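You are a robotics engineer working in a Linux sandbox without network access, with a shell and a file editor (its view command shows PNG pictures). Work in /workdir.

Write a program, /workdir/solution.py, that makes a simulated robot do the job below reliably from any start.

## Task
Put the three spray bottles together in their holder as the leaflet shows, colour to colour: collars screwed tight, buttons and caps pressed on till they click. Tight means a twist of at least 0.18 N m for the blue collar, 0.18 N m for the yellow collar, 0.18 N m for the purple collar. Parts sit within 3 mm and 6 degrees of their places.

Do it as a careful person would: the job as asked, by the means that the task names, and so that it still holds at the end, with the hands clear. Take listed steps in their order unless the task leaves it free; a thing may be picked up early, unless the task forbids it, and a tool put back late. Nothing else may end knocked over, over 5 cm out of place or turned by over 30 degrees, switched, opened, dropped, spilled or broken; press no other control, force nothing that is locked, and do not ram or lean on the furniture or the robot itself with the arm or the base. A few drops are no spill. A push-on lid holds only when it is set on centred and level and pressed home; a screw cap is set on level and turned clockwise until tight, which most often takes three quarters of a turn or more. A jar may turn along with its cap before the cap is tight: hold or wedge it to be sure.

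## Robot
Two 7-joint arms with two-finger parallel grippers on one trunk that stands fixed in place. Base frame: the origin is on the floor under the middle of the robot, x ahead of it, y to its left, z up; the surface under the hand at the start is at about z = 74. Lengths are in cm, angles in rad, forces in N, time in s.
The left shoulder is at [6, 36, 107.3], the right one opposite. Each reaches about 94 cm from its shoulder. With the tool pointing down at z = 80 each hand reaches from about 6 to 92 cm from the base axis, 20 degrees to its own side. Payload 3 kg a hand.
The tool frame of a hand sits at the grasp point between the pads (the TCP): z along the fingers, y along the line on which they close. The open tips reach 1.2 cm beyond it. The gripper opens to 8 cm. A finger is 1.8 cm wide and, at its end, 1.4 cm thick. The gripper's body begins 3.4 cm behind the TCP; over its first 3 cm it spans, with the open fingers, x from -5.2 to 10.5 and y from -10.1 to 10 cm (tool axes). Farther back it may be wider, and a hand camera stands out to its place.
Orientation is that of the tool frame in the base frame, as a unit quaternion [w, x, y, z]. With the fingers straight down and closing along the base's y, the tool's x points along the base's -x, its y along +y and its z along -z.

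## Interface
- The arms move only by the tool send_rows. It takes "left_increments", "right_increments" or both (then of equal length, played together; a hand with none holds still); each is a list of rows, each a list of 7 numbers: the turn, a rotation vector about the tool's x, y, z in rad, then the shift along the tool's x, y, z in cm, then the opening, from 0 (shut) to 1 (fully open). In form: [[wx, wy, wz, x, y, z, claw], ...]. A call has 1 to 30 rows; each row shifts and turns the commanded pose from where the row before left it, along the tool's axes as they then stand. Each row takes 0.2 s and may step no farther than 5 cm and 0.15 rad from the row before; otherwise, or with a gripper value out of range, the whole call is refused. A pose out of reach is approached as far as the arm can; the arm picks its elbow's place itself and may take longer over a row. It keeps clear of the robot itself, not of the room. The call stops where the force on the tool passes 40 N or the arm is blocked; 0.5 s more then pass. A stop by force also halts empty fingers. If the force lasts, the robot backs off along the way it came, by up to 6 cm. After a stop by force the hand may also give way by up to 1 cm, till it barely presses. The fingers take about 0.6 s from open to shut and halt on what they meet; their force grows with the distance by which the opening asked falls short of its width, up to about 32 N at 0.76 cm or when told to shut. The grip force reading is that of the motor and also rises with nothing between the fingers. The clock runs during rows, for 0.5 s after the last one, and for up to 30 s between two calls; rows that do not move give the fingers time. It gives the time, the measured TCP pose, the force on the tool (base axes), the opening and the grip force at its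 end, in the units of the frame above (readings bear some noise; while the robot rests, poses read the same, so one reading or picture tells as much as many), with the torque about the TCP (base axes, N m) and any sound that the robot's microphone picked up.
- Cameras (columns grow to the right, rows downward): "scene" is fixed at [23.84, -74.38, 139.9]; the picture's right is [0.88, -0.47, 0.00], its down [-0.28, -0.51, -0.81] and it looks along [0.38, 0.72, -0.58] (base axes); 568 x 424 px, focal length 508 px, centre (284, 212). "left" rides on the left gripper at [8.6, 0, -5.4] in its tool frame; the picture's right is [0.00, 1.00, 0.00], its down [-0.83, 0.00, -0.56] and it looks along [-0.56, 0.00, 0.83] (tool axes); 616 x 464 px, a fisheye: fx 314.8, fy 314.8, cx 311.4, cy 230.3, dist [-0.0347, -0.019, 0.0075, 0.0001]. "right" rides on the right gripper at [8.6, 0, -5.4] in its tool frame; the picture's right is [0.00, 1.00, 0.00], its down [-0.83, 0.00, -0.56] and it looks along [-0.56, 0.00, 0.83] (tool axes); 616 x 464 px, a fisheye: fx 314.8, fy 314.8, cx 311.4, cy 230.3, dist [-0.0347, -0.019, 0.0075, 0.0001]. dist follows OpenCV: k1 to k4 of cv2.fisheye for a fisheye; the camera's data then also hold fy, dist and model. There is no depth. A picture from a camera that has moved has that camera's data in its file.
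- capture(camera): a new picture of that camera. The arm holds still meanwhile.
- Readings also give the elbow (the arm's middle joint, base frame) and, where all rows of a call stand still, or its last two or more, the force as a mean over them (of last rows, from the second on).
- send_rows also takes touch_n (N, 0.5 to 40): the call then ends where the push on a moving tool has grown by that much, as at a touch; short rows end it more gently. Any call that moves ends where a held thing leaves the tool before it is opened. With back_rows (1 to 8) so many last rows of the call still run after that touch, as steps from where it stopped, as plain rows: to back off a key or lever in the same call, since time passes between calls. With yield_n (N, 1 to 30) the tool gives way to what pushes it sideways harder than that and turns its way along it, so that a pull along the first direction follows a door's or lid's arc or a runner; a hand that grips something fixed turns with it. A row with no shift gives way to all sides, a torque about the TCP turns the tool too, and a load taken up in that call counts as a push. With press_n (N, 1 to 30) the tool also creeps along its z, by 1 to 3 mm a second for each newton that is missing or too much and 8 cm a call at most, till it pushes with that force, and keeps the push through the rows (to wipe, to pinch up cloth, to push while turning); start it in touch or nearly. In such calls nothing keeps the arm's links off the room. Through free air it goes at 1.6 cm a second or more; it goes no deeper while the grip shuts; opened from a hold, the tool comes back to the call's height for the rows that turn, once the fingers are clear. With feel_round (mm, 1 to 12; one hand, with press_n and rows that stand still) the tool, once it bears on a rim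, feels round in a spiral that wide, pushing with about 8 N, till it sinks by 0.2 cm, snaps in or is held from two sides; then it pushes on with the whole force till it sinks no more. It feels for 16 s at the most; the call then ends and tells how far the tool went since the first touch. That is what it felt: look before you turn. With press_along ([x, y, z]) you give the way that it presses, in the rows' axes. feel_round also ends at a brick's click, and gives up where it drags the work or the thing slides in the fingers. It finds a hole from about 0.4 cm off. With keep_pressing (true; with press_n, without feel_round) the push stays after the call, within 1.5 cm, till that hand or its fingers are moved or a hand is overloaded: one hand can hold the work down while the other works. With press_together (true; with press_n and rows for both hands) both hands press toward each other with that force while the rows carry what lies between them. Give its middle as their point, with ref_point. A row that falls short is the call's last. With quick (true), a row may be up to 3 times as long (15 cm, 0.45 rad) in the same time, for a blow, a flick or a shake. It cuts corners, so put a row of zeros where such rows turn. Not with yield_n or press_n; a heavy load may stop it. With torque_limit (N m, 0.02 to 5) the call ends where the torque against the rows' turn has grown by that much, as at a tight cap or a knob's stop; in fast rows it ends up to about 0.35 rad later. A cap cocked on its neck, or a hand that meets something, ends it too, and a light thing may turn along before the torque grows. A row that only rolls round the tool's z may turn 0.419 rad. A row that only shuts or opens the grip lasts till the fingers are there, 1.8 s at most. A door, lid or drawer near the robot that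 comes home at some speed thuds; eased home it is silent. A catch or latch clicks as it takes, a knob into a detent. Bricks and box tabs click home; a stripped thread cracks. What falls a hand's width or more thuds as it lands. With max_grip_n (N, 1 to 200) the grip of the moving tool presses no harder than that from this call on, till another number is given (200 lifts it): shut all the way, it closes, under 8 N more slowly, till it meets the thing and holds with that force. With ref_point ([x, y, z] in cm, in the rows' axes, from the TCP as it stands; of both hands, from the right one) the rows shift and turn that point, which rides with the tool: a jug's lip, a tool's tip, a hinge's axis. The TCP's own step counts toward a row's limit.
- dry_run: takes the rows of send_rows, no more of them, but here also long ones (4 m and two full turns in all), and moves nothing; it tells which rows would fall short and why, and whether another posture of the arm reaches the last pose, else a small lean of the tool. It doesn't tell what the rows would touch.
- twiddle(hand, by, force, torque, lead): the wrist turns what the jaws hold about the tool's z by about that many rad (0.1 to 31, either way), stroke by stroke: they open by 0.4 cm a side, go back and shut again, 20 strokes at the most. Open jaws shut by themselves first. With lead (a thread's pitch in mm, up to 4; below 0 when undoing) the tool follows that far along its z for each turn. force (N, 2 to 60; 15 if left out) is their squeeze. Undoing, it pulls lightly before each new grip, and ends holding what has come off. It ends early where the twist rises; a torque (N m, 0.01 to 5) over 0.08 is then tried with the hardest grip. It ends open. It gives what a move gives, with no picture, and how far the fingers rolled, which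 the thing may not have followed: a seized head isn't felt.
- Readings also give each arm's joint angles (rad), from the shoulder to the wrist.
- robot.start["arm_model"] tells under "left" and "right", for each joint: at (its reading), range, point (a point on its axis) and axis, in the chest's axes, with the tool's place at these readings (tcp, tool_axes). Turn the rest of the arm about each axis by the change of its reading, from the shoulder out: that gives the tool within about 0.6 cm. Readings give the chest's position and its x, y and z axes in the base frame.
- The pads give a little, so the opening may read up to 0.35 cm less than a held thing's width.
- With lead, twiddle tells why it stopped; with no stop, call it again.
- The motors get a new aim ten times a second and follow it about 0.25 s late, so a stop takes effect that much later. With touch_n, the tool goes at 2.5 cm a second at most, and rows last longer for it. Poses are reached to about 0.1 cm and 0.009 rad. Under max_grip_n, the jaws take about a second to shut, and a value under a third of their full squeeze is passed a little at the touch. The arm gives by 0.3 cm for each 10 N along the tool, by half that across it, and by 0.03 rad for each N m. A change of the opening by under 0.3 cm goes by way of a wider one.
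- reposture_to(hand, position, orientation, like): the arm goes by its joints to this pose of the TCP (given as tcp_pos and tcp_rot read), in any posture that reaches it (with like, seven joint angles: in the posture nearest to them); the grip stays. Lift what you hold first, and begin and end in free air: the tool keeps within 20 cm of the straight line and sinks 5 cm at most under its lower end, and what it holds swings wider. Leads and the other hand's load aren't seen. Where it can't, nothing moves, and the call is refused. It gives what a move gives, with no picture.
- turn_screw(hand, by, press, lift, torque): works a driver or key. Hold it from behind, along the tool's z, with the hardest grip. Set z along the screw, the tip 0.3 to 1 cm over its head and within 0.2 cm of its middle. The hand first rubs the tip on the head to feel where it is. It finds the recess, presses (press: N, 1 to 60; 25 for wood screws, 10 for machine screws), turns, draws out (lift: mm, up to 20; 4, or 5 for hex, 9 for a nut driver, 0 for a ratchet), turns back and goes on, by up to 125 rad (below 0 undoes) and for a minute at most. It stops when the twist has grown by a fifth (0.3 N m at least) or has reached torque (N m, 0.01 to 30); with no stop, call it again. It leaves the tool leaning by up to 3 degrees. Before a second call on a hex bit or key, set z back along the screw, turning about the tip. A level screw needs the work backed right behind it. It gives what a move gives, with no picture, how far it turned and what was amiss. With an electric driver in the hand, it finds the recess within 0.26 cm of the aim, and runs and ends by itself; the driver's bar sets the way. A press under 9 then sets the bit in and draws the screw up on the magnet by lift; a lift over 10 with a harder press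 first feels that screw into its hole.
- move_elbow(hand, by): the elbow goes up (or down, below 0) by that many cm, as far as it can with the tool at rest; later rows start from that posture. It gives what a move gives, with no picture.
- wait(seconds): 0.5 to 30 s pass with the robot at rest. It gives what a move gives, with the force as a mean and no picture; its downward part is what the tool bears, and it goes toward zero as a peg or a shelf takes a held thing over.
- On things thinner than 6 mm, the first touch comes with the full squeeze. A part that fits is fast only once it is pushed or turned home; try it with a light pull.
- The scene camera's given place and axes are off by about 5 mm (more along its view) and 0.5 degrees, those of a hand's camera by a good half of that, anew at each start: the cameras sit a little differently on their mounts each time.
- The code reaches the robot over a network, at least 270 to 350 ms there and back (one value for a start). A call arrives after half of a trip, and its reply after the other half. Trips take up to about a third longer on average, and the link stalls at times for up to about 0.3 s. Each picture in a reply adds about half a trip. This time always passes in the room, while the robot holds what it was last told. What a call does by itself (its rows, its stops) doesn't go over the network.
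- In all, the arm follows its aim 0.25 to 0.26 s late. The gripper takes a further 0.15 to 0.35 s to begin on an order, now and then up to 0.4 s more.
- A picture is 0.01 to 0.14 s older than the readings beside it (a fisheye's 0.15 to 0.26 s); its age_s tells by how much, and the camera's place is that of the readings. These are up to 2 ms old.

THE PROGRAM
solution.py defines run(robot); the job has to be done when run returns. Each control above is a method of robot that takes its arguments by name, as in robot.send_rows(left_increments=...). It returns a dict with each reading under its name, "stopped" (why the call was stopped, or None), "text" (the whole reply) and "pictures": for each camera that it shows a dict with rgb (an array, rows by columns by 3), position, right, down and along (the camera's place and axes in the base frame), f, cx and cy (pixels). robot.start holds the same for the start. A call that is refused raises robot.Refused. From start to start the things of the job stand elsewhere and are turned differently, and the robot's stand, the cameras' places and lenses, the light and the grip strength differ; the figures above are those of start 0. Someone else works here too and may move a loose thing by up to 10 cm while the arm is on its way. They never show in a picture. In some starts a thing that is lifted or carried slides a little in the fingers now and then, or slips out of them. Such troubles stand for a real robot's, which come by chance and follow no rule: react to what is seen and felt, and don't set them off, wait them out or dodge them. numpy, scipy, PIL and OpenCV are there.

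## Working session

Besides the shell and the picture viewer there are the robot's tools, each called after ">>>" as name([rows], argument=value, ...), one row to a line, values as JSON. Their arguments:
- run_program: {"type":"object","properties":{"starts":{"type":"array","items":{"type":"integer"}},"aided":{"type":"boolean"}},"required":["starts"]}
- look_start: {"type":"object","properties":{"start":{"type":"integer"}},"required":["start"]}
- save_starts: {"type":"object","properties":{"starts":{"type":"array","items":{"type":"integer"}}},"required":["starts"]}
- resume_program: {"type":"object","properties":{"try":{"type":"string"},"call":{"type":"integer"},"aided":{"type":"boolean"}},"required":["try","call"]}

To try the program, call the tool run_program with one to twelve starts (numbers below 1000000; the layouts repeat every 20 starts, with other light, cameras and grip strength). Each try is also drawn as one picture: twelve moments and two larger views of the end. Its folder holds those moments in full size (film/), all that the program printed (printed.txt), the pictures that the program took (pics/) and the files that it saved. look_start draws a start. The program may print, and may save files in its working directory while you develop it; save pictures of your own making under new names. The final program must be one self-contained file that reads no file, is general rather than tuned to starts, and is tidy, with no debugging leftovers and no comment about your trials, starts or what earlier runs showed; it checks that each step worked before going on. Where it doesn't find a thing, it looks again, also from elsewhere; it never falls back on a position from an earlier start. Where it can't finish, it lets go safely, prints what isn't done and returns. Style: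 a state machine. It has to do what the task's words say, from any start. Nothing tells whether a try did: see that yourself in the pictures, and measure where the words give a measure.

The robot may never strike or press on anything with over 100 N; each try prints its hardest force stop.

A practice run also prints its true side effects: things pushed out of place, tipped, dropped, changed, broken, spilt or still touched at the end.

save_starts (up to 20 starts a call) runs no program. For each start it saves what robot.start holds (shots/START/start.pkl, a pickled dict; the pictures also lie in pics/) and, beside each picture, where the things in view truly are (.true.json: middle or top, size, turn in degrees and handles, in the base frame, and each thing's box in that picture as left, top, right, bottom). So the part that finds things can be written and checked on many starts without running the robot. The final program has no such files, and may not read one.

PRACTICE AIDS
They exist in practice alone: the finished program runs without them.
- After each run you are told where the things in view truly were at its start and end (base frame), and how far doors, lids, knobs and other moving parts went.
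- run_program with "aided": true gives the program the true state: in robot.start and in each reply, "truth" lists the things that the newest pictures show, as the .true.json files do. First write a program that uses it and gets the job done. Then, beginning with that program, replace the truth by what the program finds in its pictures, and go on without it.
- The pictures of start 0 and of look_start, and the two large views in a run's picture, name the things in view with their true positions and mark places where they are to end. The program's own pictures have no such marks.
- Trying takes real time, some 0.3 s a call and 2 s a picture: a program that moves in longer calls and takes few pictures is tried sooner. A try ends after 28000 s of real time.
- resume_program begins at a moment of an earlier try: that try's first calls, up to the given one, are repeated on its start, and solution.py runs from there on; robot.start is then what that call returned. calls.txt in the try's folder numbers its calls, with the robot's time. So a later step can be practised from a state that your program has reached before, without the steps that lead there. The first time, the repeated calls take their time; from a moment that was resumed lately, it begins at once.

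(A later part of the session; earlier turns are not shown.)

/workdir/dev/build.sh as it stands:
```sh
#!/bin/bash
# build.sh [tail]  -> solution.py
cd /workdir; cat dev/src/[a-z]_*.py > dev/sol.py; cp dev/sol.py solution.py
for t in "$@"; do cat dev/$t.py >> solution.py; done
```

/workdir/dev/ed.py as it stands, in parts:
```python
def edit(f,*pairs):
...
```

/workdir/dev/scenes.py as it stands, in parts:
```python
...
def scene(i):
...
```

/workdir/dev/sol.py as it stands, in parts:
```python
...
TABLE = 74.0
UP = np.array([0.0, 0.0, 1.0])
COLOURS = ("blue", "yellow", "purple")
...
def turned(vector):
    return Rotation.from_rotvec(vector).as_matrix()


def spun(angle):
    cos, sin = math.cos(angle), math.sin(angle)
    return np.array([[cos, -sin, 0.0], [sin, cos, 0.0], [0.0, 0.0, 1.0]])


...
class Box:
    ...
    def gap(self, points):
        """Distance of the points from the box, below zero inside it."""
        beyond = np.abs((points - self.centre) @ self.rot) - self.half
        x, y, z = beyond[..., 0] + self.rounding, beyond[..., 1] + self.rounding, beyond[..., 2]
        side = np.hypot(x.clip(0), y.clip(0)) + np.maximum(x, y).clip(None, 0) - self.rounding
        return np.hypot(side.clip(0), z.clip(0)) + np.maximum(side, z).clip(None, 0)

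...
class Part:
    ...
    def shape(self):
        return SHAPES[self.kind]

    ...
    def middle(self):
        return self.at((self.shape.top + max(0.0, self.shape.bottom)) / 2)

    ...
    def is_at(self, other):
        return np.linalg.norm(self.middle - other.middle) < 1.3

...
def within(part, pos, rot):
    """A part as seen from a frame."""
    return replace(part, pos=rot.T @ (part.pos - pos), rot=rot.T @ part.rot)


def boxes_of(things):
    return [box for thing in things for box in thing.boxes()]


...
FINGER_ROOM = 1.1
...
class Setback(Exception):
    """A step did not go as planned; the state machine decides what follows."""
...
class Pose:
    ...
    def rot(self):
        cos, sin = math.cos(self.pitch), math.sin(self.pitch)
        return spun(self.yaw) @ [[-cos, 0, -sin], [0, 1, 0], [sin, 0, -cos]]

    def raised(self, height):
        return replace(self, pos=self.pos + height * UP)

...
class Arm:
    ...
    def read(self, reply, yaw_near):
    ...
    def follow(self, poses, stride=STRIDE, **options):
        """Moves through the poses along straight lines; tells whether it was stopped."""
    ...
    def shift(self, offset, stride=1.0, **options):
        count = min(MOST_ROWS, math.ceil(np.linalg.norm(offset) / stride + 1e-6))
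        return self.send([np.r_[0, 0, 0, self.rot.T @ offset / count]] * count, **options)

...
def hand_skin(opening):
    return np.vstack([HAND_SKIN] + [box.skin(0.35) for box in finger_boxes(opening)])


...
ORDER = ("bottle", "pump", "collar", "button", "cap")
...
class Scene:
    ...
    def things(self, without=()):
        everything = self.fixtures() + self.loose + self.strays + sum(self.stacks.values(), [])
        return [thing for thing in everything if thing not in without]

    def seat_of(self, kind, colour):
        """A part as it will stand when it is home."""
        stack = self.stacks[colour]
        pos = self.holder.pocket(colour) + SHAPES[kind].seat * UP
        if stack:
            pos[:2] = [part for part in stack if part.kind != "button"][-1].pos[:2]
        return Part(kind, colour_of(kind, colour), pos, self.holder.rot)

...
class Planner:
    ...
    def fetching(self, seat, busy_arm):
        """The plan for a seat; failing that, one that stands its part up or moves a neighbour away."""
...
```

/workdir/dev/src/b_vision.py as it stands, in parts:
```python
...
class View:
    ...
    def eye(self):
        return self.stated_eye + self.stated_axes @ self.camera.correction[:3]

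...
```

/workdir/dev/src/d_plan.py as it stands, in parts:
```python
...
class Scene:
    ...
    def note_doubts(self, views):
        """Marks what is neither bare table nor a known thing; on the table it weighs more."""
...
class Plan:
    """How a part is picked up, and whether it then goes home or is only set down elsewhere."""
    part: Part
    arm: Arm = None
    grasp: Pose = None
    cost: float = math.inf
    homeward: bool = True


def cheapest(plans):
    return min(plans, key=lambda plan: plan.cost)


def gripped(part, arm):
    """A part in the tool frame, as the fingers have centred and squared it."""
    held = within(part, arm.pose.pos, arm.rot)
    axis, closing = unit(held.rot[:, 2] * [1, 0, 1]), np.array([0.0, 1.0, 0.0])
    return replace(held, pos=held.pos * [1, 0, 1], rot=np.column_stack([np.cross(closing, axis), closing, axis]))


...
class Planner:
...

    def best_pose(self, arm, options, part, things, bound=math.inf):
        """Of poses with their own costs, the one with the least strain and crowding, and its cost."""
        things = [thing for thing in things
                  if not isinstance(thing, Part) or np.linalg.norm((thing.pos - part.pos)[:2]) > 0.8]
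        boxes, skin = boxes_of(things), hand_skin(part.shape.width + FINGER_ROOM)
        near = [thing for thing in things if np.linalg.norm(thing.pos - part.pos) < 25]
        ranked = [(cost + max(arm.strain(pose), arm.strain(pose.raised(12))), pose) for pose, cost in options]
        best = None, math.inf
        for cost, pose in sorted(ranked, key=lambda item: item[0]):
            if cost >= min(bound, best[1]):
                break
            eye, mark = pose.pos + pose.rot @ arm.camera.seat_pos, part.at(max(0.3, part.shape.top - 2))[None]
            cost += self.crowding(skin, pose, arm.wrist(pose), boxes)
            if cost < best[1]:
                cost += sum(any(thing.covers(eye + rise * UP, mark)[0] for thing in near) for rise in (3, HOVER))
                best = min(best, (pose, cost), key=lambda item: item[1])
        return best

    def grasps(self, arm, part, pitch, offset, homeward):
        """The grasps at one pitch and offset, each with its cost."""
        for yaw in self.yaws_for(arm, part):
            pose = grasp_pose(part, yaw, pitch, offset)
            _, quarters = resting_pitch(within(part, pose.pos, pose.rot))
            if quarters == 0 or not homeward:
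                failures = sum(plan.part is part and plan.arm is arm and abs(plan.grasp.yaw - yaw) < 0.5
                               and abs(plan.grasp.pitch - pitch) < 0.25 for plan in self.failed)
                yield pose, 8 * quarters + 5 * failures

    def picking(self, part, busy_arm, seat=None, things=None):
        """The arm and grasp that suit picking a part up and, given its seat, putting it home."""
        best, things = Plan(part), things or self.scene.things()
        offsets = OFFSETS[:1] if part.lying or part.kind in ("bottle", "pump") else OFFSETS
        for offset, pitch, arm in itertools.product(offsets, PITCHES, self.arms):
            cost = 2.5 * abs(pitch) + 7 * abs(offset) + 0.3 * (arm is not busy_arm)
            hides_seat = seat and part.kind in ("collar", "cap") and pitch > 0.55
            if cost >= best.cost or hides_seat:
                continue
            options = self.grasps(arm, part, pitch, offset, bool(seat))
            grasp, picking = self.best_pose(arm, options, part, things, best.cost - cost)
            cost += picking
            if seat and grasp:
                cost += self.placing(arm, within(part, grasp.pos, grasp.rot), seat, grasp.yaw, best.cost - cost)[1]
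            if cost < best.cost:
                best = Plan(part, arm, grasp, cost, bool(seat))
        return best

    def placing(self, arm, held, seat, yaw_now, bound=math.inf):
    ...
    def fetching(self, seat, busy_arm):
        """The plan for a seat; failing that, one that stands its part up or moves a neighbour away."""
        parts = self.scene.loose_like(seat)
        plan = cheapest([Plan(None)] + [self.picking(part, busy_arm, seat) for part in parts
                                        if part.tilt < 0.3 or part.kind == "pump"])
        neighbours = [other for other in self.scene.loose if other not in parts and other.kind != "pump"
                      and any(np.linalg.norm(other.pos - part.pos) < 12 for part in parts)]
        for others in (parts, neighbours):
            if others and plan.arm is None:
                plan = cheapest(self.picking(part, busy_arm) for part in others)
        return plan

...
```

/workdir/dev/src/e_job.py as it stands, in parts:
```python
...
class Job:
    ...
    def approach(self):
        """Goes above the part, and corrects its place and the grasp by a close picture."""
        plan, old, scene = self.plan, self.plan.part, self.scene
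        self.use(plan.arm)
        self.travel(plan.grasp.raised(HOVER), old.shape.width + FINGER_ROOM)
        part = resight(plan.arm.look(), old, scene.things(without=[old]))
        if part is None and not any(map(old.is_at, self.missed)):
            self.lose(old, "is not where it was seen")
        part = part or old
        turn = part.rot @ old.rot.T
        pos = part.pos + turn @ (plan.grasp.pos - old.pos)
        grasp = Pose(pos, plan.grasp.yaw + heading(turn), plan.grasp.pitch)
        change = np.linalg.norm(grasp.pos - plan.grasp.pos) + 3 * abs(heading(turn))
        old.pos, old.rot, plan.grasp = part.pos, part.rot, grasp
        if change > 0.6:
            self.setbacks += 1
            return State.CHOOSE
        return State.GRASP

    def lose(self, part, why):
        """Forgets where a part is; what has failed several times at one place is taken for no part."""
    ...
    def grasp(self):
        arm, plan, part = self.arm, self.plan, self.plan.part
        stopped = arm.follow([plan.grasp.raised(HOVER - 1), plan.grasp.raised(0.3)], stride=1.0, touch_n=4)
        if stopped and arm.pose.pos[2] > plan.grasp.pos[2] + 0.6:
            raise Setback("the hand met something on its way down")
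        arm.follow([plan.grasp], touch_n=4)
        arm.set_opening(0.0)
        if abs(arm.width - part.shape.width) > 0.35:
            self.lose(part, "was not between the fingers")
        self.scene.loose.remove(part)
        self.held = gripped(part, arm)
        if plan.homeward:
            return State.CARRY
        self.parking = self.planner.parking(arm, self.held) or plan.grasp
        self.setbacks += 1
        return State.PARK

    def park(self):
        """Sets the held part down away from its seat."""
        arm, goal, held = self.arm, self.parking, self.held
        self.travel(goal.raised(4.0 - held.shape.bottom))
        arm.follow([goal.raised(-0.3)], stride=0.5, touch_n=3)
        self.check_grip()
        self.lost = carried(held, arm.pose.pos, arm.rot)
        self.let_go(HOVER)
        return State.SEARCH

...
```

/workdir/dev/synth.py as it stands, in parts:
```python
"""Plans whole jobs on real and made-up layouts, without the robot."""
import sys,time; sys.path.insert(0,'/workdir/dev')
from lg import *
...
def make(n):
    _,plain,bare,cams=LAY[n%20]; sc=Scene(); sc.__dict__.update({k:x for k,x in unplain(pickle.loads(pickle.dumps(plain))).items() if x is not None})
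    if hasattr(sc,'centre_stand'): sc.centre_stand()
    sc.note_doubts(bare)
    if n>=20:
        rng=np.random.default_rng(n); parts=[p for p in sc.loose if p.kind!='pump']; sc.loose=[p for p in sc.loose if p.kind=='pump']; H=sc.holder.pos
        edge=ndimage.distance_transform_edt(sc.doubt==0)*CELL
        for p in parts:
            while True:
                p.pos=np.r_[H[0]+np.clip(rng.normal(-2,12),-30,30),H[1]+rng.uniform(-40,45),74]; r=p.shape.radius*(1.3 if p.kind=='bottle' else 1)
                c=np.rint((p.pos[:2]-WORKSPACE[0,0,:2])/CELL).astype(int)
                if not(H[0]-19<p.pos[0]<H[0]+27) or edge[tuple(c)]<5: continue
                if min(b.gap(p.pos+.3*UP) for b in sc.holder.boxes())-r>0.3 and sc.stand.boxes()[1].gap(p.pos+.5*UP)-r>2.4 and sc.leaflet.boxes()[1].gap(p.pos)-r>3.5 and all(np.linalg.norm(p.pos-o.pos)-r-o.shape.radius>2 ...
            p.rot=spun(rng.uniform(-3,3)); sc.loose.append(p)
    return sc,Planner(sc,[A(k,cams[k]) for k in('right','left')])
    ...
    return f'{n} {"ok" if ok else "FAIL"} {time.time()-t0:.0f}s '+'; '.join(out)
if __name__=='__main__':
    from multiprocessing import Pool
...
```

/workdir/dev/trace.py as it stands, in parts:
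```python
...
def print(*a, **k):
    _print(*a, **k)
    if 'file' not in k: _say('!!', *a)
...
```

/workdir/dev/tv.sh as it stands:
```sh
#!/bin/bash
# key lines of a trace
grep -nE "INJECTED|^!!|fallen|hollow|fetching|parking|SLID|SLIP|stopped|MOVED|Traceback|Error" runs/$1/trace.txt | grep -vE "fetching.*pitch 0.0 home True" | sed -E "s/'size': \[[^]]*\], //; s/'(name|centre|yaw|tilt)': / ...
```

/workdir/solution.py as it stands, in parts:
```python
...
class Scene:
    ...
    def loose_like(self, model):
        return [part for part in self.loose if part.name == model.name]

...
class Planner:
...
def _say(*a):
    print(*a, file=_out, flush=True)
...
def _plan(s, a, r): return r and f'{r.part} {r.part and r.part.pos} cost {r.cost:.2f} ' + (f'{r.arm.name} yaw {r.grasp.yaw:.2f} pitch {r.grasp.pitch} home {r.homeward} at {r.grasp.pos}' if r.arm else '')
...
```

```bash
cd /workdir/dev; cp -r src src_v5; cat > /tmp/e1.py <<'EOF'
import sys; sys.path.insert(0,'/workdir/dev')
from ed import edit
edit('d_plan.py',
('''    homeward: bool = True

''','''    homeward: bool = True
    spare: float = 0.0      # the further opening that a lying part needs if it is taken askew

'''),
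('''def gripped(part, arm):''','''def stand_in(part):
    """An upright part in the place of a lying one."""
    return replace(part, pos=np.r_[part.middle[:2], part.lowest], rot=np.eye(3))


def gripped(part, arm):'''),
('''    def best_pose(self, arm, options, part, things, bound=math.inf):''',
 '''    def best_pose(self, arm, options, part, things, bound=math.inf, spare=0.0):'''),
('''np.linalg.norm((thing.pos - part.pos)[:2]) > 0.8]
        boxes, skin = boxes_of(things), hand_skin(part.shape.width + FINGER_ROOM)''',
 '''np.linalg.norm((thing.middle - part.middle)[:2]) > 0.8]
        boxes, skin = boxes_of(things), hand_skin(part.shape.width + spare + FINGER_ROOM)'''),
('''                failures = sum(plan.part is part and plan.arm is arm and abs(plan.grasp.yaw - yaw) < 0.5''',
 '''                failures = sum(plan.arm is arm and plan.part.is_at(part) and abs(plan.grasp.yaw - yaw) < 0.5'''),
('''    def picking(self, part, busy_arm, seat=None, things=None):''',
 '''    def picking(self, part, busy_arm, seat=None, things=None, spare=0.0):'''),
('''part, things, best.cost - cost)
            cost += picking''','''part, things, best.cost - cost, spare)
            cost += picking'''),
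('''                best = Plan(part, arm, grasp, cost, bool(seat))
        return best
''','''                best = Plan(part, arm, grasp, cost, bool(seat), spare)
        return best

    def picking_askew(self, part, busy_arm):
        """A plan to move a short part that lies where the fingers can't close on it squarely."""
        if not part.lying or part.kind in ("bottle", "pump"):
            return Plan(part)
        spare = math.hypot(part.shape.width, part.shape.top) - part.shape.width
        return replace(self.picking(stand_in(part), busy_arm, spare=spare), part=part)
'''),
('''one that stands its part up or moves a neighbour away."""''','''one that stands its part up, or moves it or a neighbour away."""'''),
('''        for others in (parts, neighbours):
            if others and plan.arm is None:
                plan = cheapest(self.picking(part, busy_arm) for part in others)
''','''        for others, picking in ((parts, self.picking), (parts, self.picking_askew), (neighbours, self.picking)):
            if others and plan.arm is None:
                plan = cheapest(picking(part, busy_arm) for part in others)
'''),
)
edit('e_job.py',
('''old.shape.width + FINGER_ROOM)''','''old.shape.width + plan.spare + FINGER_ROOM)'''),
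('''            raise Setback("the hand met something on its way down")
''','''            self.lose(part, "was not reached, the hand met something on its way down")
'''),
('''        if abs(arm.width - part.shape.width) > 0.35:
            self.lose(part, "was not between the fingers")
        self.scene.loose.remove(part)
        self.held = gripped(part, arm)
''','''        if arm.width < 0.5 or not plan.spare and abs(arm.width - part.shape.width) > 0.35:
            self.lose(part, "was not between the fingers")
        self.scene.loose.remove(part)
        self.held = gripped(stand_in(part) if plan.spare else part, arm)
'''),
('''        arm.follow([goal.raised(-0.3)], stride=0.5, touch_n=3)
''','''        if not arm.follow([goal.raised(0.5)], stride=0.5, touch_n=3):
            arm.shift(-0.8 * UP, stride=0.1, touch_n=3)
'''),
)
EOF
python /tmp/e1.py && ./build.sh trace && python - <<'EOF'
import re
s=open('/workdir/dev/synth.py').read()
s=s.replace("    sc.note_doubts(bare)\n","    sol.bare_table=lambda views: bare; sc.note_doubts([])\n")
open('/workdir/dev/synth.py','w').write(s)
EOF
cd /workdir; export OMP_NUM_THREADS=1 OPENBLAS_NUM_THREADS=1; timeout 500 python dev/synth.py 0 20; cat dev/drops.py
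```

```text
0 ok 16s 
1 ok 5s 
2 ok 9s 
3 ok 14s 
4 ok 8s 
5 ok 6s 
6 ok 14s park button [ 59. -10.] 3.1 l 0.1
7 ok 13s park button [ 38. -19.] 2.6 l 0.0
8 ok 5s 
9 ok 4s 
10 ok 10s park blue cap [43. -2.] 2.7 l -0.1
11 ok 16s park button [54. -5.] 7.1 l -0.1
12 ok 14s 
13 ok 9s 
14 ok 6s 
15 ok 26s 
16 ok 20s park button [39. -5.] 6.1 l -0.1
17 ok 23s 
18 ok 9s 
19 ok 36s park button [50. -9.] 9.6 l 0.4

# ---- practice harness: lets parts fall in mid-carry
_carry, _DROPS = Job.carry, {}
_KINDS = ORDER
def _carry2(self):
    if not _DROPS:
        _DROPS['rng'] = rng = np.random.default_rng(int(abs(self.robot.start['left_tcp_pos'][0]) * 100) + int(self.robot.start['pictures']['scene']['rgb'].sum()) % 1000)
        _DROPS['todo'] = [(kind, COLOURS[rng.integers(3)]) for kind in _KINDS]
    rng, arm = _DROPS['rng'], self.arm
    if self.steps[0] in _DROPS['todo']:
        _DROPS['todo'].remove(self.steps[0]); pump = self.held.kind == 'pump'
        arm.follow([arm.pose.raised(11 if pump else rng.uniform(5, 9))])
        way = unit((self.scene.holder.pos - arm.pose.pos) * [1, 1, 0])
        if pump: arm.follow([replace(arm.pose, pos=arm.pose.pos + way * rng.uniform(3, 9))])
        else: arm.follow([replace(arm.pose, pitch=rng.choice([0.0, 0.8, 0.9, 1.0]))])
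        arm.opening = arm.width + 2; arm.shift(way * 1.0); arm.rest(2); arm.set_opening(0.0)
        _say('INJECTED DROP', self.held); self.check_grip()
    return _carry(self)
Job.carry = _carry2
```

```bash
cd /workdir; cat > dev/t_askew.py <<'EOF'
import sys; sys.path.insert(0,'/workdir/dev')
from synth import *
def trial(n):
    rng=np.random.default_rng(n); sc,P=make(n%20); kind=('button','collar','cap')[n//20%3]
    i=ORDER.index(kind)
    for k in ORDER[:i]:
        for c in COLOURS: sc.stacks[c].append(sc.seat_of(k,c))
    sc.loose=[p for p in sc.loose if ORDER.index(p.kind)>=i]
    seat=sc.seat_of(kind,'yellow'); sc.loose=[p for p in sc.loose if p.name!=seat.name]
    fx=(sc.holder,sc.stand,sc.leaflet)[rng.choice(3,p=[.45,.45,.1])]
    while True:
        p=Part(*seat.name,np.zeros(3),spun(rng.uniform(-3.2,3.2))@turned([0,math.pi/2,0]))
        p.pos=p.pos+np.r_[fx.pos[:2]+rng.uniform(-22,22,2),0]; p.pos[2]+=TABLE-p.lowest
        skin=np.vstack([b.skin(.3) for b in p.boxes()])
        g=min(b.gap(skin).min() for b in fx.boxes())
        if 0<g<rng.choice([.3,3]) and min(b.gap(skin).min() for b in boxes_of(sc.things()))>0 and p.pos[0]<sc.leaflet.pos[0]: break
    sc.loose.append(p); t=time.time()
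    pl=P.fetching(seat,None)
    how='none' if not pl.arm else 'neighbour' if pl.part is not p else 'askew' if pl.spare else 'square'
    loc=within(p,fx.pos,fx.rot)
    return kind,type(fx).__name__,how,f'{n} {kind} {type(fx).__name__} gap {g:.1f} loc {loc.middle[:2].round(1)} ax {loc.rot[:2,2].round(1)} {how} {pl.cost:.1f} {time.time()-t:.0f}s'
if __name__=='__main__':
    from multiprocessing import Pool
    C=Counter()
    with Pool(2) as p:
        for k,f,h,s in p.imap(trial,range(int(sys.argv[1]),int(sys.argv[2]))):
            C[k,h]+=1
            if h in('none','neighbour'): print(s,flush=True)
    print(sorted(C.items()))
EOF
export OMP_NUM_THREADS=1 OPENBLAS_NUM_THREADS=1; timeout 570 python dev/t_askew.py 0 120
```

```text
1 button Stand gap 0.2 loc [-4.7  9.9] ax [ 0.4 -0.9] neighbour 2.5 1s
7 button Stand gap 1.2 loc [  0.2 -11.1] ax [1.  0.1] none inf 1s
13 button Stand gap 0.2 loc [ 5.3 -3.8] ax [-0.9  0.5] none inf 2s
16 button Stand gap 2.2 loc [ 7.1 10.2] ax [0.6 0.8] none inf 2s
17 button Stand gap 0.1 loc [-5.1 -4. ] ax [-0.2 -1. ] neighbour 0.3 1s
63 button Stand gap 0.3 loc [ -2.1 -10.4] ax [-0.8 -0.6] none inf 1s
68 button Stand gap 0.0 loc [-5.1  1.4] ax [-0.9 -0.3] none inf 2s
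72 button Stand gap 0.2 loc [-5.4  0. ] ax [0.6 0.8] neighbour 0.6 1s
73 button Stand gap 0.1 loc [-0.  10.1] ax [-1.   0.1] none inf 2s
79 button Leaflet gap 0.4 loc [ -1.4 -16.5] ax [-0.5  0.9] none inf 1s
97 collar Stand gap 2.0 loc [7.3 4.6] ax [1. 0.] none inf 1s
99 collar Stand gap 1.8 loc [-7.1  5.2] ax [1.  0.1] neighbour 0.3 6s
100 cap Stand gap 1.1 loc [ 6.8 -4.5] ax [-0.  1.] none inf 1s
[(('button', 'askew'), 20), (('button', 'neighbour'), 3), (('button', 'none'), 7), (('button', 'square'), 10), (('cap', 'askew'), 24), (('cap', 'none'), 1), (('cap', 'square'), 15), (('collar', 'askew'), 27), (('collar', 'neighbour'), 1), (('collar', 'none'), 1), (('collar', 'square'), 11)]
```

```bash
cd /workdir; cat > dev/askew.py <<'EOF'

# ---- practice harness: takes each lying part askew once
_fetch, _ASKEW = Planner.fetching, set()
def _fetch2(self, seat, busy):
    for part in self.scene.loose_like(seat):
        if part.lying and part.name not in _ASKEW:
            plan = self.picking_askew(part, busy)
            if plan.arm:
                _ASKEW.add(part.name); _say('INJECTED ASKEW', _plan(0, 0, plan), part.rot[:, 2]); return plan
    return _fetch(self, seat, busy)
Planner.fetching = _fetch2
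EOF
sed -i 's/^_KINDS = ORDER$/_KINDS = ORDER[2:]/' dev/drops.py; dev/build.sh trace drops askew; python -c "import ast;ast.parse(open('solution.py').read())"
```

```text
(no output)
```

>>> run_program(starts=[160,163,165,167], aided=true)

```text
start 160: the program ran to its end; ended at 1090 s after 452 calls; force stops 1, the hardest at 47 N; side effects: none; picture: runs/029_start160/film.png
truly, at the start (base frame, cm): blue bottle middle [52.2, 20.0, 78.6], turned 66.0 degrees; spray pump middle [71.9, -32.8, 80.9], turned -73.0 degrees; yellow bottle middle [58.6, 29.8, 78.6], turned 132.0 degrees; spray pump middle [73.6, -38.1, 80.9], turned -73.0 degrees; purple bottle middle [43.8, 25.2, 78.6], turned 65.0 degrees; spray pump middle [75.2, -43.3, 80.9], turned -73.0 degrees; blue collar middle [70.6, -2.6, 75.1], turned 99.0 degrees; spray button middle [64.0, -32.3, 74.7], turned 20.0 degrees; blue cap middle [50.4, -30.2, 75.8], turned -54.0 degrees; yellow collar middle [64.8, 4.1, 75.1], turned -8.0 degrees; spray button middle [63.1, -27.4, 74.7], turned -64.0 degrees; yellow cap middle [67.8, -12.7, 75.8], turned 120.0 degrees; purple collar middle [43.1, 3.7, 75.1], turned 144.0 degrees; spray button middle [43.8, -11.8, 74.7], turned 168.0 degrees; purple cap middle [78.6, -22.8, 75.8], turned -3.0 degrees; pump stand middle [73.6, -38.1, 78.8], turned -73.0 degrees
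truly, at the end (base frame, cm): blue bottle middle [58.9, 1.5, 79.4], turned 0.0 degrees; spray pump middle [58.8, -6.9, 81.2], turned -47.0 degrees; yellow bottle middle [58.8, -7.0, 79.4], turned 89.0 degrees; spray pump middle [58.9, 1.5, 81.2], turned -45.0 degrees; purple bottle middle [58.8, -15.5, 79.4], turned -2.0 degrees; spray pump middle [58.9, -15.5, 81.2], turned -47.0 degrees; blue collar middle [58.9, 1.5, 83.9], turned 176.0 degrees; blue cap middle [58.9, 1.5, 86.4], turned -31.0 degrees; yellow collar middle [58.8, -7.0, 83.9], turned -52.0 degrees; yellow cap middle [58.8, -7.0, 86.4], turned 7.0 degrees; purple collar middle [58.8, -15.5, 83.9], turned -140.0 degrees; spray button middle [58.9, 1.5, 86.6], turned 160.0 degrees; purple cap middle [58.8, -15.5, 86.4], turned -67.0 degrees; dryer arm middle [43.1, 60.4, 75.9], turned -90.0 degrees; dryer arm middle [47.9, 60.4, 75.9], turned -90.0 degrees; dryer arm middle [52.7, 60.4, 75.9], turned -90.0 degrees
carry: the yellow collar has left the fingers
carry: the button has left the fingers
carry: the purple cap has left the fingers
all three bottles are put together

start 163: the program ran to its end; ended at 1623 s after 674 calls; force stops 0; side effects: none; picture: runs/029_start163/film.png
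truly, at the start (base frame, cm): blue bottle middle [51.7, -7.2, 78.6], turned 50.0 degrees; spray pump middle [49.4, -31.3, 80.9], turned -77.0 degrees; yellow bottle middle [59.1, -20.2, 78.6], turned 39.0 degrees; spray pump middle [50.6, -36.6, 80.9], turned -77.0 degrees; purple bottle middle [38.9, 10.4, 78.6], turned 85.0 degrees; spray pump middle [51.8, -42.0, 80.9], turned -77.0 degrees; blue collar middle [35.9, -13.2, 75.1], turned -55.0 degrees; spray button middle [25.1, -52.6, 74.7], turned -174.0 degrees; blue cap middle [61.3, -30.2, 75.8], turned 43.0 degrees; yellow collar middle [31.5, 1.6, 75.1], turned 40.0 degrees; spray button middle [54.0, -48.8, 74.7], turned 29.0 degrees; yellow cap middle [33.0, -51.3, 75.8], turned -46.0 degrees; purple collar middle [27.3, 11.2, 75.1], turned 134.0 degrees; spray button middle [39.7, -43.2, 74.7], turned 8.0 degrees; purple cap middle [38.4, -28.2, 75.8], turned -38.0 degrees; pump stand middle [50.6, -36.6, 78.8], turned -77.0 degrees
truly, at the end (base frame, cm): blue bottle middle [43.8, -3.5, 79.4], turned 88.0 degrees; yellow bottle middle [43.8, -12.0, 79.4], turned 90.0 degrees; purple bottle middle [43.8, -20.4, 79.4], turned 90.0 degrees; blue collar middle [43.8, -3.5, 83.9], turned -88.0 degrees; blue cap middle [43.8, -3.5, 86.4], turned 47.0 degrees; yellow collar middle [43.8, -12.0, 83.9], turned -66.0 degrees; yellow cap middle [43.8, -12.0, 86.4], turned 54.0 degrees; purple collar middle [43.8, -20.4, 83.9], turned 7.0 degrees; purple cap middle [43.8, -20.4, 86.4], turned -38.0 degrees; pump stand middle [50.6, -36.6, 78.8], turned -77.0 degrees
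grasp: the blue collar was not between the fingers
carry: the yellow collar has left the fingers
carry: the button has left the fingers
grasp: the button was not between the fingers
carry: the blue cap has left the fingers
park: the blue cap has left the fingers
all three bottles are put together

start 165: the program ran to its end; ended at 1144 s after 508 calls; force stops 0; side effects: none; picture: runs/029_start165/film.png
truly, at the start (base frame, cm): blue bottle middle [35.4, -2.4, 78.6], turned -90.0 degrees; spray pump middle [48.2, -36.4, 80.9], turned -56.0 degrees; yellow bottle middle [42.1, -17.8, 78.6], turned 116.0 degrees; spray pump middle [51.2, -40.9, 80.9], turned -56.0 degrees; purple bottle middle [52.2, 17.6, 78.6], turned -138.0 degrees; spray pump middle [54.3, -45.5, 80.9], turned -56.0 degrees; blue collar middle [36.0, 11.0, 75.1], turned -68.0 degrees; spray button middle [66.0, -17.4, 74.7], turned 29.0 degrees; blue cap middle [36.2, -16.3, 75.8], turned -84.0 degrees; yellow collar middle [53.4, 10.1, 75.1], turned 92.0 degrees; spray button middle [36.2, -25.1, 74.7], turned -39.0 degrees; yellow cap middle [32.1, -42.4, 75.8], turned 107.0 degrees; purple collar middle [44.0, 17.6, 75.1], turned 43.0 degrees; spray button middle [60.9, -16.3, 74.7], turned 3.0 degrees; purple cap middle [61.0, -10.5, 75.8], turned -107.0 degrees; pump stand middle [51.2, -40.9, 78.8], turned -56.0 degrees
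truly, at the end (base frame, cm): blue bottle middle [48.9, -3.6, 79.4], turned 180.0 degrees; yellow bottle middle [48.8, -12.0, 79.4], turned -180.0 degrees; purple bottle middle [48.8, -20.5, 79.4], turned -91.0 degrees; blue collar middle [48.9, -3.6, 83.9], turned -82.0 degrees; blue cap middle [48.9, -3.6, 86.4], turned -73.0 degrees; yellow collar middle [48.8, -12.0, 83.9], turned 99.0 degrees; yellow cap middle [48.8, -12.0, 86.4], turned 102.0 degrees; purple collar middle [48.8, -20.5, 83.9], turned 8.0 degrees; purple cap middle [48.8, -20.5, 86.4], turned -130.0 degrees; dryer arm middle [42.7, 55.4, 75.9], turned -90.0 degrees; dryer arm middle [37.9, 55.4, 75.9], turned -90.0 degrees; dryer arm middle [47.5, 55.4, 75.9], turned -90.0 degrees; dryer arm middle [33.1, 55.4, 75.9], turned -90.0 degrees; arm rest middle [40.3, 55.0, 75.2], turned -90.0 degrees; pump stand middle [51.1, -40.8, 78.8], turned -56.0 degrees; peg stand middle [58.8, 56.0, 77.4], turned -90.0 degrees
carry: the yellow collar has left the fingers
carry: the button has left the fingers
carry: the yellow cap has left the fingers
all three bottles are put together

start 167: the program ran to its end; ended at 1427 s after 620 calls; force stops 1, the hardest at 62 N; side effects: none; picture: runs/029_start167/film.png
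truly, at the start (base frame, cm): blue bottle middle [58.4, 17.3, 78.6], turned -176.0 degrees; spray pump middle [61.0, -34.8, 80.9], turned -88.0 degrees; yellow bottle middle [47.2, 9.7, 78.6], turned 9.0 degrees; spray pump middle [61.1, -40.3, 80.9], turned -88.0 degrees; purple bottle middle [59.3, -8.3, 78.6], turned 172.0 degrees; spray pump middle [61.3, -45.8, 80.9], turned -88.0 degrees; blue collar middle [30.5, -16.0, 75.1], turned -163.0 degrees; spray button middle [53.4, -14.8, 74.7], turned 115.0 degrees; blue cap middle [32.7, -23.7, 75.8], turned -132.0 degrees; yellow collar middle [27.5, -7.6, 75.1], turned 80.0 degrees; spray button middle [38.4, -18.6, 74.7], turned 124.0 degrees; yellow cap middle [44.6, -31.7, 75.8], turned 162.0 degrees; purple collar middle [33.1, 1.8, 75.1], turned 13.0 degrees; spray button middle [68.0, -47.7, 74.7], turned -81.0 degrees; purple cap middle [39.6, -44.4, 75.8], turned 151.0 degrees; pump stand middle [61.1, -40.3, 78.8], turned -88.0 degrees
truly, at the end (base frame, cm): blue bottle middle [43.8, -3.5, 79.4], turned 179.0 degrees; yellow bottle middle [43.9, -12.0, 79.4], turned 0.0 degrees; purple bottle middle [43.8, -20.5, 79.4], turned 178.0 degrees; spray pump middle [43.7, -20.5, 81.2], turned -66.0 degrees; blue collar middle [43.8, -3.5, 83.9], turned 170.0 degrees; spray button middle [43.9, -12.0, 86.6], turned 3.0 degrees; blue cap middle [43.8, -3.5, 86.4], turned -110.0 degrees; yellow collar middle [43.9, -12.0, 83.9], turned 130.0 degrees; yellow cap middle [43.9, -12.0, 86.4], turned 162.0 degrees; purple collar middle [43.8, -20.5, 83.9], turned -4.0 degrees; spray button middle [62.7, -45.7, 75.7], turned -78.0 degrees; purple cap middle [39.6, -44.4, 75.8], turned 151.0 degrees; blue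 sock peg middle [51.4, 49.1, 78.8], turned -90.0 degrees; yellow sock peg middle [51.4, 58.3, 78.8], turned -90.0 degrees; dryer arm middle [42.5, 55.5, 75.9], turned -90.0 degrees; dryer arm middle [37.7, 55.5, 75.9], turned -90.0 degrees
carry: the yellow collar has left the fingers
approach: the button is not where it was seen
carry: the button has left the fingers
look: the arm fell short
look: the arm fell short
look: the arm fell short
look: the arm fell short
look: the arm fell short
look: the arm fell short
look: the arm fell short
look: the arm fell short
approach: the arm fell short
approach: the arm fell short
approach: the arm fell short
approach: the arm fell short
approach: the arm fell short
approach: the arm fell short
approach: the arm fell short
approach: the arm fell short
approach: the arm fell short
approach: the arm fell short
approach: the arm fell short
approach: the arm fell short
approach: the arm fell short
approach: the arm fell short
approach: the arm fell short
approach: the arm fell short
not done: button of the purple bottle: too many setbacks; cap of the purple bottle
```

```bash
cd /workdir; for s in 160 163; do echo == $s; dev/tv.sh 029_start$s 200 | grep -v twiddle | grep -v hollow; done
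```

```text
== 160
57: fetching blue bottle [52.18 20.02 74. ] cost 1.53 right yaw 2.72 pitch 0.3 home True at [52.18 20.02 80.41]
82: r53 t=133.5 n=2 p=[58.89 1.38 81.25] y=1.59 pt=0.29 w=4.18 f=[-0.4 1.1 0.1] mz=0.02 press_n=7 feel_round=3 the right tool went since the first touch: [0.04, -0.1, -1.99] stopped in row 2 (right ha
90: fetching yellow bottle [58.52 29.86 74. ] cost 0.66 left yaw -0.83 pitch 0.1 home True at [58.52 29.86 80.28]
123: fetching purple bottle [43.77 25.25 74. ] cost 0.68 left yaw -0.43 pitch 0.1 home True at [43.77 25.25 80.28]
314: fetching yellow collar [64.75 4.18 74. ] cost 2.81 left yaw -3.14 pitch -0.4 home True at [64.75 4.18 75.76]
327: l196 t=488.0 n=10 p=[65.34 4.04 83.09] y=-3.15 pt=0.51 w=3.4 f=[-0.9 -0.1 -0.7] mz=-0.03 stopped in row 10 (left hand): the force on the tool passed its limit at 47 N (the readings are from after
331:INJECTED DROP yellow collar
332:!! carry: the yellow collar has left the fingers
339: MOVED {'yellow collar', [67.4, 4.3, 75.1], -4.0, 0
346: fallen yellow collar 3 24.0 [67.38 4.37 75.14] ax [0. 0. 1.] 0.91 | [57.14 -5.21 75.76] ax [ 0.11 0.99 -0. ] 0.00 |
356: fallen yellow collar 4 6.0 [67.41 4.36 75.14] ax [0. 0. 1.] 0.91 |
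488:INJECTED DROP button
489:!! carry: the button has left the fingers
496: MOVED {'spray button', [49.1, -14.7, 74.7], -178.0, 0
503: fallen button 3 24.0 [ 49.12 -14.61 74.72] ax [0. 0. 1.] 0.89 | [24.8 2.7 74.75] ax [-0.28 -0.96 0. ] 0.43 | [36.31 -0.35 74.75] ax [ 0.24 0.97 -0. ] 0.41 |
512: fallen button 4 6.0 [ 49.15 -14.65 74.72] ax [0. 0. 1.] 0.89 |
545: fetching button [ 63.14 -27.34 74. ] cost 0.71 right yaw 1.87 pitch 0.1 home True at [ 63.14 -27.34 75.48]
577: fetching button [ 63.98 -32.28 74. ] cost 3.81 right yaw -0.48 pitch -0.3 home True at [ 63.98 -32.28 75.61]
685:INJECTED DROP purple cap
686:!! carry: the purple cap has left the fingers
693: MOVED {'purple cap', [75.0, -23.2, 75.8], -5.0, 0
700: fallen purple cap 3 24.0 [ 74.97 -23.2 75.8 ] ax [-0. 0. 1.] 0.86 | [ 55.45 -13.97 75.54] ax [ 0.97 -0.22 0. ] 0.00 |
710: fallen purple cap 4 6.0 [ 75. -23.23 75.8 ] ax [-0. 0. 1.] 0.89 |
745:!! all three bottles are put together
== 163
88: fetching yellow bottle [ 59.08 -20.23 74. ] cost 0.36 right yaw 0.68 pitch 0.1 home True at [ 59.08 -20.23 80.28]
241: fetching blue collar [ 35.9 -13.21 74. ] cost 0.98 left yaw -0.00 pitch -0.2 home True at [ 35.9 -13.21 75.65]
252:!! grasp: the blue collar was not between the fingers
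259: MOVED {'blue collar', [35.1, -5.1, 75.1], -53.0, 0
266: fallen blue collar 3 24.0 [35.09 -5.08 75.14] ax [ 0. -0. 1.] 0.86 | [42.64 -1.82 75.76] ax [-0.26 0.97 0. ] 0.00 | [41.9 -4.65 75.76] ax [-1. -0. -0.] 0.00 |
275: fallen blue collar 4 6.0 [35.08 -5.06 75.14] ax [-0. -0. 1.] 0.86 | [41.87 -3.77 75.76] ax [-1. -0.01 -0. ] 0.00 |
343:INJECTED DROP yellow collar
344:!! carry: the yellow collar has left the fingers
351: MOVED {'yellow collar', [38.0, -4.2, 75.7], 52.0, 90
358: fallen yellow collar 3 24.0 [38.02 -4.14 75.76] ax [-0.78 0.62 -0. ] 0.88 | [ 41.26 -13.25 75.76] ax [ 1. -0.01 -0. ] 0.00 |
368: fallen yellow collar 4 6.0 [38.02 -4.15 75.76] ax [-0.78 0.63 -0. ] 0.75 | [ 42.57 -10.85 75.76] ax [ 0. -1. -0.] 0.00 |
370:INJECTED ASKEW yellow collar [38.9 -4.87 75.76] cost 7.27 left yaw -0.00 pitch -0.4 home False at [38.02 -4.15 75.76] [-0.78 0.63 -0. ]
379: parking [35. 16. 75.9] yaw -3.35 pitch -0.40
392: MOVED {'yellow collar', [37.2, 14.0, 75.1], -70.0, 180
399: fallen yellow collar 3 24.0 [37.24 14.05 75.13] ax [ 0. 0. -1.] 0.90 | [52.26 46.8 75.76] ax [-0.79 0.61 0. ] 0.34 |
409: fallen yellow collar 4 6.0 [37.27 14.07 75.13] ax [ 0. -0. -1.] 0.86 |
411: fetching yellow collar [37.27 14.07 76.27] cost 9.37 left yaw -3.73 pitch -0.5 home False at [37.27 14.07 75.78]
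421: parking [37. 16. 75.91] yaw -2.14 pitch 0.80
433: MOVED {'yellow collar', [36.2, 16.5, 75.8], -34.0, 90
440: fallen yellow collar 3 24.0 [36.26 16.51 75.76] ax [ 0.56 0.83 -0. ] 0.88 | [52.14 46.78 75.76] ax [-0.81 0.59 -0. ] 0.48 | [41.13 0.09 75.76] ax [-0.98 0.21 -0. ] 0.00 |
450: fallen yellow collar 4 6.0 [36.28 16.53 75.76] ax [ 0.55 0.84 -0. ] 0.77 |
452: fetching yellow collar [35.65 15.58 75.76] cost 1.61 left yaw -2.15 pitch -0.5 home False at [36.57 16.97 75.76]
461: parking [37. 18. 76.07] yaw -0.53 pitch 0.80
473: MOVED {'yellow collar', [37.2, 17.7, 75.1], -30.0, 0
480: fallen yellow collar 3 24.0 [37.18 17.72 75.14] ax [ 0. -0. 1.] 0.91 | [51.8 47.35 75.76] ax [-0.78 0.62 -0. ] 0.59 | [41.16 0.17 75.76] ax [-0.98 0.18 -0. ] 0.00 |
490: fallen yellow collar 4 6.0 [37.19 17.71 75.13] ax [ 0. -0. 1.] 0.89 |
492: fetching yellow collar [37.19 17.71 74. ] cost 0.29 left yaw -0.59 pitch 0.1 home True at [37.19 17.71 75.58]
596: fetching button [ 39.74 -43.14 74. ] cost 0.30 right yaw -0.16 pitch 0.1 home True at [ 39.74 -43.14 75.48]
628: fetching button [ 25.14 -52.56 74. ] cost 4.85 right yaw -1.54 pitch 0.65 home True at [ 25.14 -52.56 75.7 ]
643:INJECTED DROP button
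644:!! carry: the button has left the fingers
651: MOVED {'spray button', [28.1, -38.8, 74.7], -167.0, 88
659: fallen button 3 24.0 [ 28.22 -38.84 74.75] ax [-0.22 0.98 0. ] 0.87 | [ 22.78 -58.56 74.75] ax [ 0.23 0.97 -0. ] 0.46 | [ 21.14 -55.43 74.75] ax [-1. -0.06 0. ] 0.43 |
664: fallen button 3 6.0 [ 28.16 -38.81 74.75] ax [-0.23 0.97 0. ] 0.88 | [ 34.3 -34.47 81.76] ax [ 0.21 0.95 -0.24] 0.11 |
667:INJECTED ASKEW button [ 28.33 -39.52 74.75] cost 1.65 right yaw -0.20 pitch 0.65 home False at [ 28.16 -38.81 75.7 ] [-0.23 0.97 0. ]
676: parking [57. 12. 75.8] yaw 2.33 pitch 0.65
690: MOVED {'spray button', [57.4, 11.6, 74.7], -44.0, 93
697: fallen button 3 24.0 [57.46 11.57 74.75] ax [0.71 0.71 0. ] 0.87 | [68.43 1.38 75.48] ax [-0.84 -0.19 -0.52] 0.47 | [68.49 -3.43 75.28] ax [-1. -0.05 -0.06] 0.38 |
706: fallen button 4 6.0 [57.5 11.58 74.75] ax [-0.68 -0.73 -0. ] 0.74 |
709: fetching button [ 54.08 -48.84 74. ] cost 5.38 right yaw 1.80 pitch -0.5 home True at [ 54.08 -48.84 75.68]
742: fetching button [58. 12.11 74.75] cost 5.50 left yaw -2.32 pitch 0.8 home False at [56.85 10.88 75.68]
751: fetching button [58.18 11.94 74.75] cost 4.38 left yaw -2.23 pitch 0.8 home False at [57.15 10.6 75.68]
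757: fetching button [58.47 11.65 74.75] cost 5.91 left yaw -2.19 pitch 0.8 home False at [57.5 10.27 75.68]
766:!! grasp: the button was not between the fingers
773: MOVED {'spray button', [71.2, 36.3, 74.7], -104.0, 93
780: fallen button 3 24.0 [71.19 36.3 74.75] ax [-0.95 0.31 0. ] 0.71 | [68.75 -7.87 75.21] ax [-1. -0.04 -0.04] 0.54 | [ 69. -11.67 75.12] ax [-1. -0.05 -0. ] 0.39 |
789: fallen button 4 6.0 [71.26 36.32 74.75] ax [-0.95 0.31 -0. ] 0.81 |
792: fetching button [71.95 36.09 74.75] cost 6.62 left yaw -0.31 pitch -0.5 home False at [70.46 36.57 75.68]
801: parking [71. 36. 75.93] yaw -1.18 pitch 0.80
818: fallen button 3 24.0 [70.67 36.36 74.72] ax [-0. 0. 1.] 0.85 | [99.78 37.66 74.75] ax [-0.73 0.68 -0. ] 0.51 | [100.76 37.49 74.75] ax [-0.75 -0.66 0. ] 0.49 |
827: fallen button 4 6.0 [70.65 36.38 74.72] ax [-0. 0. 1.] 0.82 |
876:INJECTED DROP blue cap
877:!! carry: the blue cap has left the fingers
884: MOVED {'blue cap', [60.4, -26.0, 75.6], 10.0, 90
891: fallen blue cap 3 24.0 [ 60.47 -26.03 75.54] ax [-0.19 0.98 0. ] 0.94 |
900: fallen blue cap 4 6.0 [ 60.45 -26.01 75.54] ax [-0.17 0.98 0. ] 0.90 |
903:INJECTED ASKEW blue cap [ 60.76 -27.79 75.54] cost 0.03 right yaw 1.21 pitch 0.0 home False at [ 60.45 -26.01 76.6 ] [-0.17 0.98 0. ]
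912: parking [57. 16. 76.65] yaw 1.19 pitch 0.00
918: r569 t=1422.4 n=9 p=[57.09 16.05 76.31] y=1.19 pt=0.00 w=0.02 f=[ 0.2 -0.4 0.9] mz=0.03 touch_n=3 stopped in row 9 (right hand): the held thing left the tool
919:!! park: the blue cap has left the fingers
927: MOVED {'blue cap', [57.0, 11.9, 75.6], -46.0, 90
934: fallen blue cap 3 24.0 [57.02 11.91 75.54] ax [-0.72 -0.7 0. ] 0.94 | [41.85 -3.34 75.54] ax [0.99 0.15 0. ] 0.00 |
943: fallen blue cap 4 6.0 [56.98 11.86 75.54] ax [ 0.72 0.7 -0. ] 0.95 |
946: fetching blue cap [55.68 10.61 75.54] cost 1.56 left yaw -2.37 pitch -0.5 home False at [57.67 12.53 75.68]
955: parking [57. 12. 77.14] yaw -0.83 pitch 0.80
967: MOVED {'blue cap', [58.0, 11.0, 75.8], 61.0, 0
974: fallen blue cap 3 24.0 [58. 11.03 75.8 ] ax [-0. 0. 1.] 0.92 | [41.88 -3.88 75.54] ax [-0.74 0.68 0. ] 0.00 |
983: fallen blue cap 4 6.0 [58.03 11.06 75.8 ] ax [0. 0. 1.] 0.86 |
1015: fetching yellow cap [ 33.01 -51.22 74. ] cost 1.27 right yaw -1.15 pitch 0.1 home True at [ 33.01 -51.22 76.68]
1047: fetching purple cap [ 38.4 -28.22 74. ] cost 0.51 right yaw 0.39 pitch 0.1 home True at [ 38.4 -28.22 76.68]
1082:!! all three bottles are put together
```

```bash
cd /workdir; dev/tv.sh 029_start167 200 | grep -v twiddle | head -60
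```

```text
71: parking [51. 32. 75.42] yaw -0.48 pitch -0.00
83: MOVED {'spray button', [51.1, 31.9, 74.7], 97.0, 0
89: fallen button 3 24.0 [51.07 31.86 74.72] ax [-0. -0. 1.] 0.80 | [36.81 53.97 74.75] ax [-0.05 1. 0. ] 0.68 | [36.85 53.18 74.75] ax [-0.03 1. 0. ] 0.62 |
99: fallen button 4 6.0 [51.08 31.86 74.72] ax [0. 0. 1.] 0.86 |
100: hollow top 0.01/0.73 top 0.01/0.87 top 0.01/0.72 top 0.00/0.72
134: fetching yellow bottle [47.17 9.62 74. ] cost 0.34 left yaw -1.42 pitch 0.1 home True at [47.17 9.62 80.28]
378:INJECTED DROP yellow collar
379:!! carry: the yellow collar has left the fingers
386: MOVED {'yellow collar', [30.0, -6.9, 75.1], 78.0, 0
393: fallen yellow collar 3 24.0 [29.98 -6.9 75.14] ax [0. 0. 1.] 0.80 | [ 41.55 -12.38 75.76] ax [ 0.09 -1. 0. ] 0.00 | [ 41.25 -12.13 75.76] ax [-0.8 -0.6 0. ] 0.00 |
403: fallen yellow collar 4 6.0 [29.97 -6.91 75.13] ax [0. 0. 1.] 0.90 |
550: MOVED {'spray button', [52.4, -23.0, 74.7], 114.0, 0
553:!! approach: the button is not where it was seen
568: fallen button 3 24.0 [ 52.3 -22.99 74.73] ax [0. 0. 1.] 0.86 | [ 44.35 -25.75 75.72] ax [-0. 0. -1.] 0.51 | [68.98 -5.84 74.75] ax [-0.45 0.89 0. ] 0.00 |
579: fallen button 4 6.0 [ 52.32 -23.01 74.73] ax [-0. 0. 1.] 0.81 |
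580: hollow top 0.01/0.87 top 0.01/0.72 top 0.01/0.87 top 0.00/0.87
614: fetching button [ 67.93 -47.64 74. ] cost 4.45 right yaw 2.98 pitch -0.5 home True at [ 67.93 -47.64 75.68]
625: r378 t=973.6 n=11 p=[ 68.09 -47.46 83.01] y=2.99 pt=0.61 w=1.42 f=[-2.1 -0.4 5.3] mz=0.09 stopped in row 11 (right hand): the force on the tool passed its limit at 62 N (the readings are from aft
629:INJECTED DROP button
630:!! carry: the button has left the fingers
637: MOVED {'spray button', [62.7, -45.7, 75.7], -78.0, 0
645: fallen button 3 24.0 [ 60.49 -63.04 74.75] ax [-0.55 0.84 0. ] 0.38 | [ 60.22 -62.35 74.72] ax [ 0. -0. -1.] 0.36 | [ 60.23 -62.38 74.75] ax [-0.34 0.94 0. ] 0.32 |
653: fallen button 3 24.0 [ 58.13 -58.2 74.75] ax [1. 0. 0.] 0.63 | [ 44.6 -27.11 75.73] ax [-0. -0. -1.] 0.60 | [ 60.92 -60.51 74.75] ax [1. 0.04 0. ] 0.46 |
660: fallen button 3 6.0 [ 60.98 -60.77 74.75] ax [1. 0.01 0. ] 0.40 | [ 58.33 -58.48 74.72] ax [-0. 0. 1.] 0.40 | [ 63.6 -60.75 74.75] ax [-1. 0.08 -0. ] 0.25 |
661: hollow
673: fallen button 4 6.0
685: fallen button 4 6.0 [ 59.73 -64. 74.75] ax [-0.99 0.1 0. ] 0.36 | [ 59.77 -63.74 74.73] ax [-0. -0. 1.] 0.36 | [ 58.28 -63.39 74.73] ax [ 0. -0. 1.] 0.32 |
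686: hollow top 0.01/0.51
694: fallen button 3 24.0 [ 39.7 -19.56 77.92] ax [-0. -0. 1.] 0.24 | [ 44.94 -25.37 77.91] ax [ 0. -0. -1.] 0.23 | [ 39.22 -18.36 74.73] ax [ 0. -0. 1.] 0.14 |
702: fallen button 3 24.0 [ 30.1 -59.76 74.75] ax [ 1. 0.07 -0. ] 0.45 | [ 21.27 -49.36 74.75] ax [-1. 0.06 0. ] 0.37 | [ 21.29 -49.66 74.73] ax [ 0. -0. 1.] 0.30 |
712: fallen button 3 24.0 [43.37 1.86 75.72] ax [-0. -0. -1.] 0.57 | [21.61 6.56 74.75] ax [-0.07 -1. -0. ] 0.55 | [21.65 22.11 74.75] ax [-0.01 1. -0. ] 0.53 |
723: fallen button 4 6.0
733: fallen button 4 6.0
743:!! look: the arm fell short
745: fallen button 4 6.0
748:!! look: the arm fell short
753:!! look: the arm fell short
758:!! look: the arm fell short
761: fallen button 3 24.0 [19.19 35.88 74.75] ax [-0.09 1. 0. ] 0.55 | [16.48 33.6 75.87] ax [ 0.96 -0.02 0.26] 0.53 | [25.75 53.48 79.39] ax [ 0.35 -0.92 0.16] 0.48 |
764:!! look: the arm fell short
766: fallen button 3 6.0 [18.53 34.25 76.15] ax [-0.92 -0. -0.4 ] 0.52 | [19.04 35.44 74.73] ax [-0. -0. 1.] 0.42 | [17.03 34.6 74.75] ax [-0.96 -0.28 -0. ] 0.41 |
767: hollow
770:!! look: the arm fell short
772: fallen button 3 6.0 [17.08 34.55 74.75] ax [-0.9 -0.43 0. ] 0.41 | [17.09 34.55 74.75] ax [-0.9 -0.44 0. ] 0.39 | [19.02 35.42 74.72] ax [-0. -0. 1.] 0.39 |
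773: hollow top 0.09/0.47 top 0.04/0.49 top 0.06/0.50
777:!! look: the arm fell short
782:!! look: the arm fell short
784: fallen button 3 6.0 [25.31 48.92 79.92] ax [ 0.4 0.85 -0.34] 0.67 | [26.52 52.13 78.29] ax [-0.18 0.98 0.08] 0.65 | [24.8 47.53 80.51] ax [ 0.38 0.85 -0.38] 0.61 |
785: hollow bottom 0.14/1.00
787:INJECTED ASKEW button [25.02 48.3 80.16] cost 4.80 left yaw 0.59 pitch 0.5 home False at [25.31 48.92 80.65] [ 0.4 0.85 -0.34]
792:!! approach: the arm fell short
797: fetching button [25.02 48.3 80.16] cost 13.00 left yaw 1.13 pitch 0.5 home False at [25.53 49.39 80.65]
802:!! approach: the arm fell short
807: fetching button [25.02 48.3 80.16] cost 13.06 left yaw -2.01 pitch -0.5 home False at [25.53 49.39 80.65]
812:!! approach: the arm fell short
817: fetching button [25.02 48.3 80.16] cost 13.39 left yaw 1.13 pitch 0.8 home False at [25.64 49.61 80.65]
822:!! approach: the arm fell short
827: fetching button [25.02 48.3 80.16] cost 18.00 left yaw 1.13 pitch 0.5 home False at [25.53 49.39 80.65]
832:!! approach: the arm fell short
837: fetching button [25.02 48.3 80.16] cost 18.06 left yaw -2.01 pitch -0.5 home False at [25.53 49.39 80.65]
```

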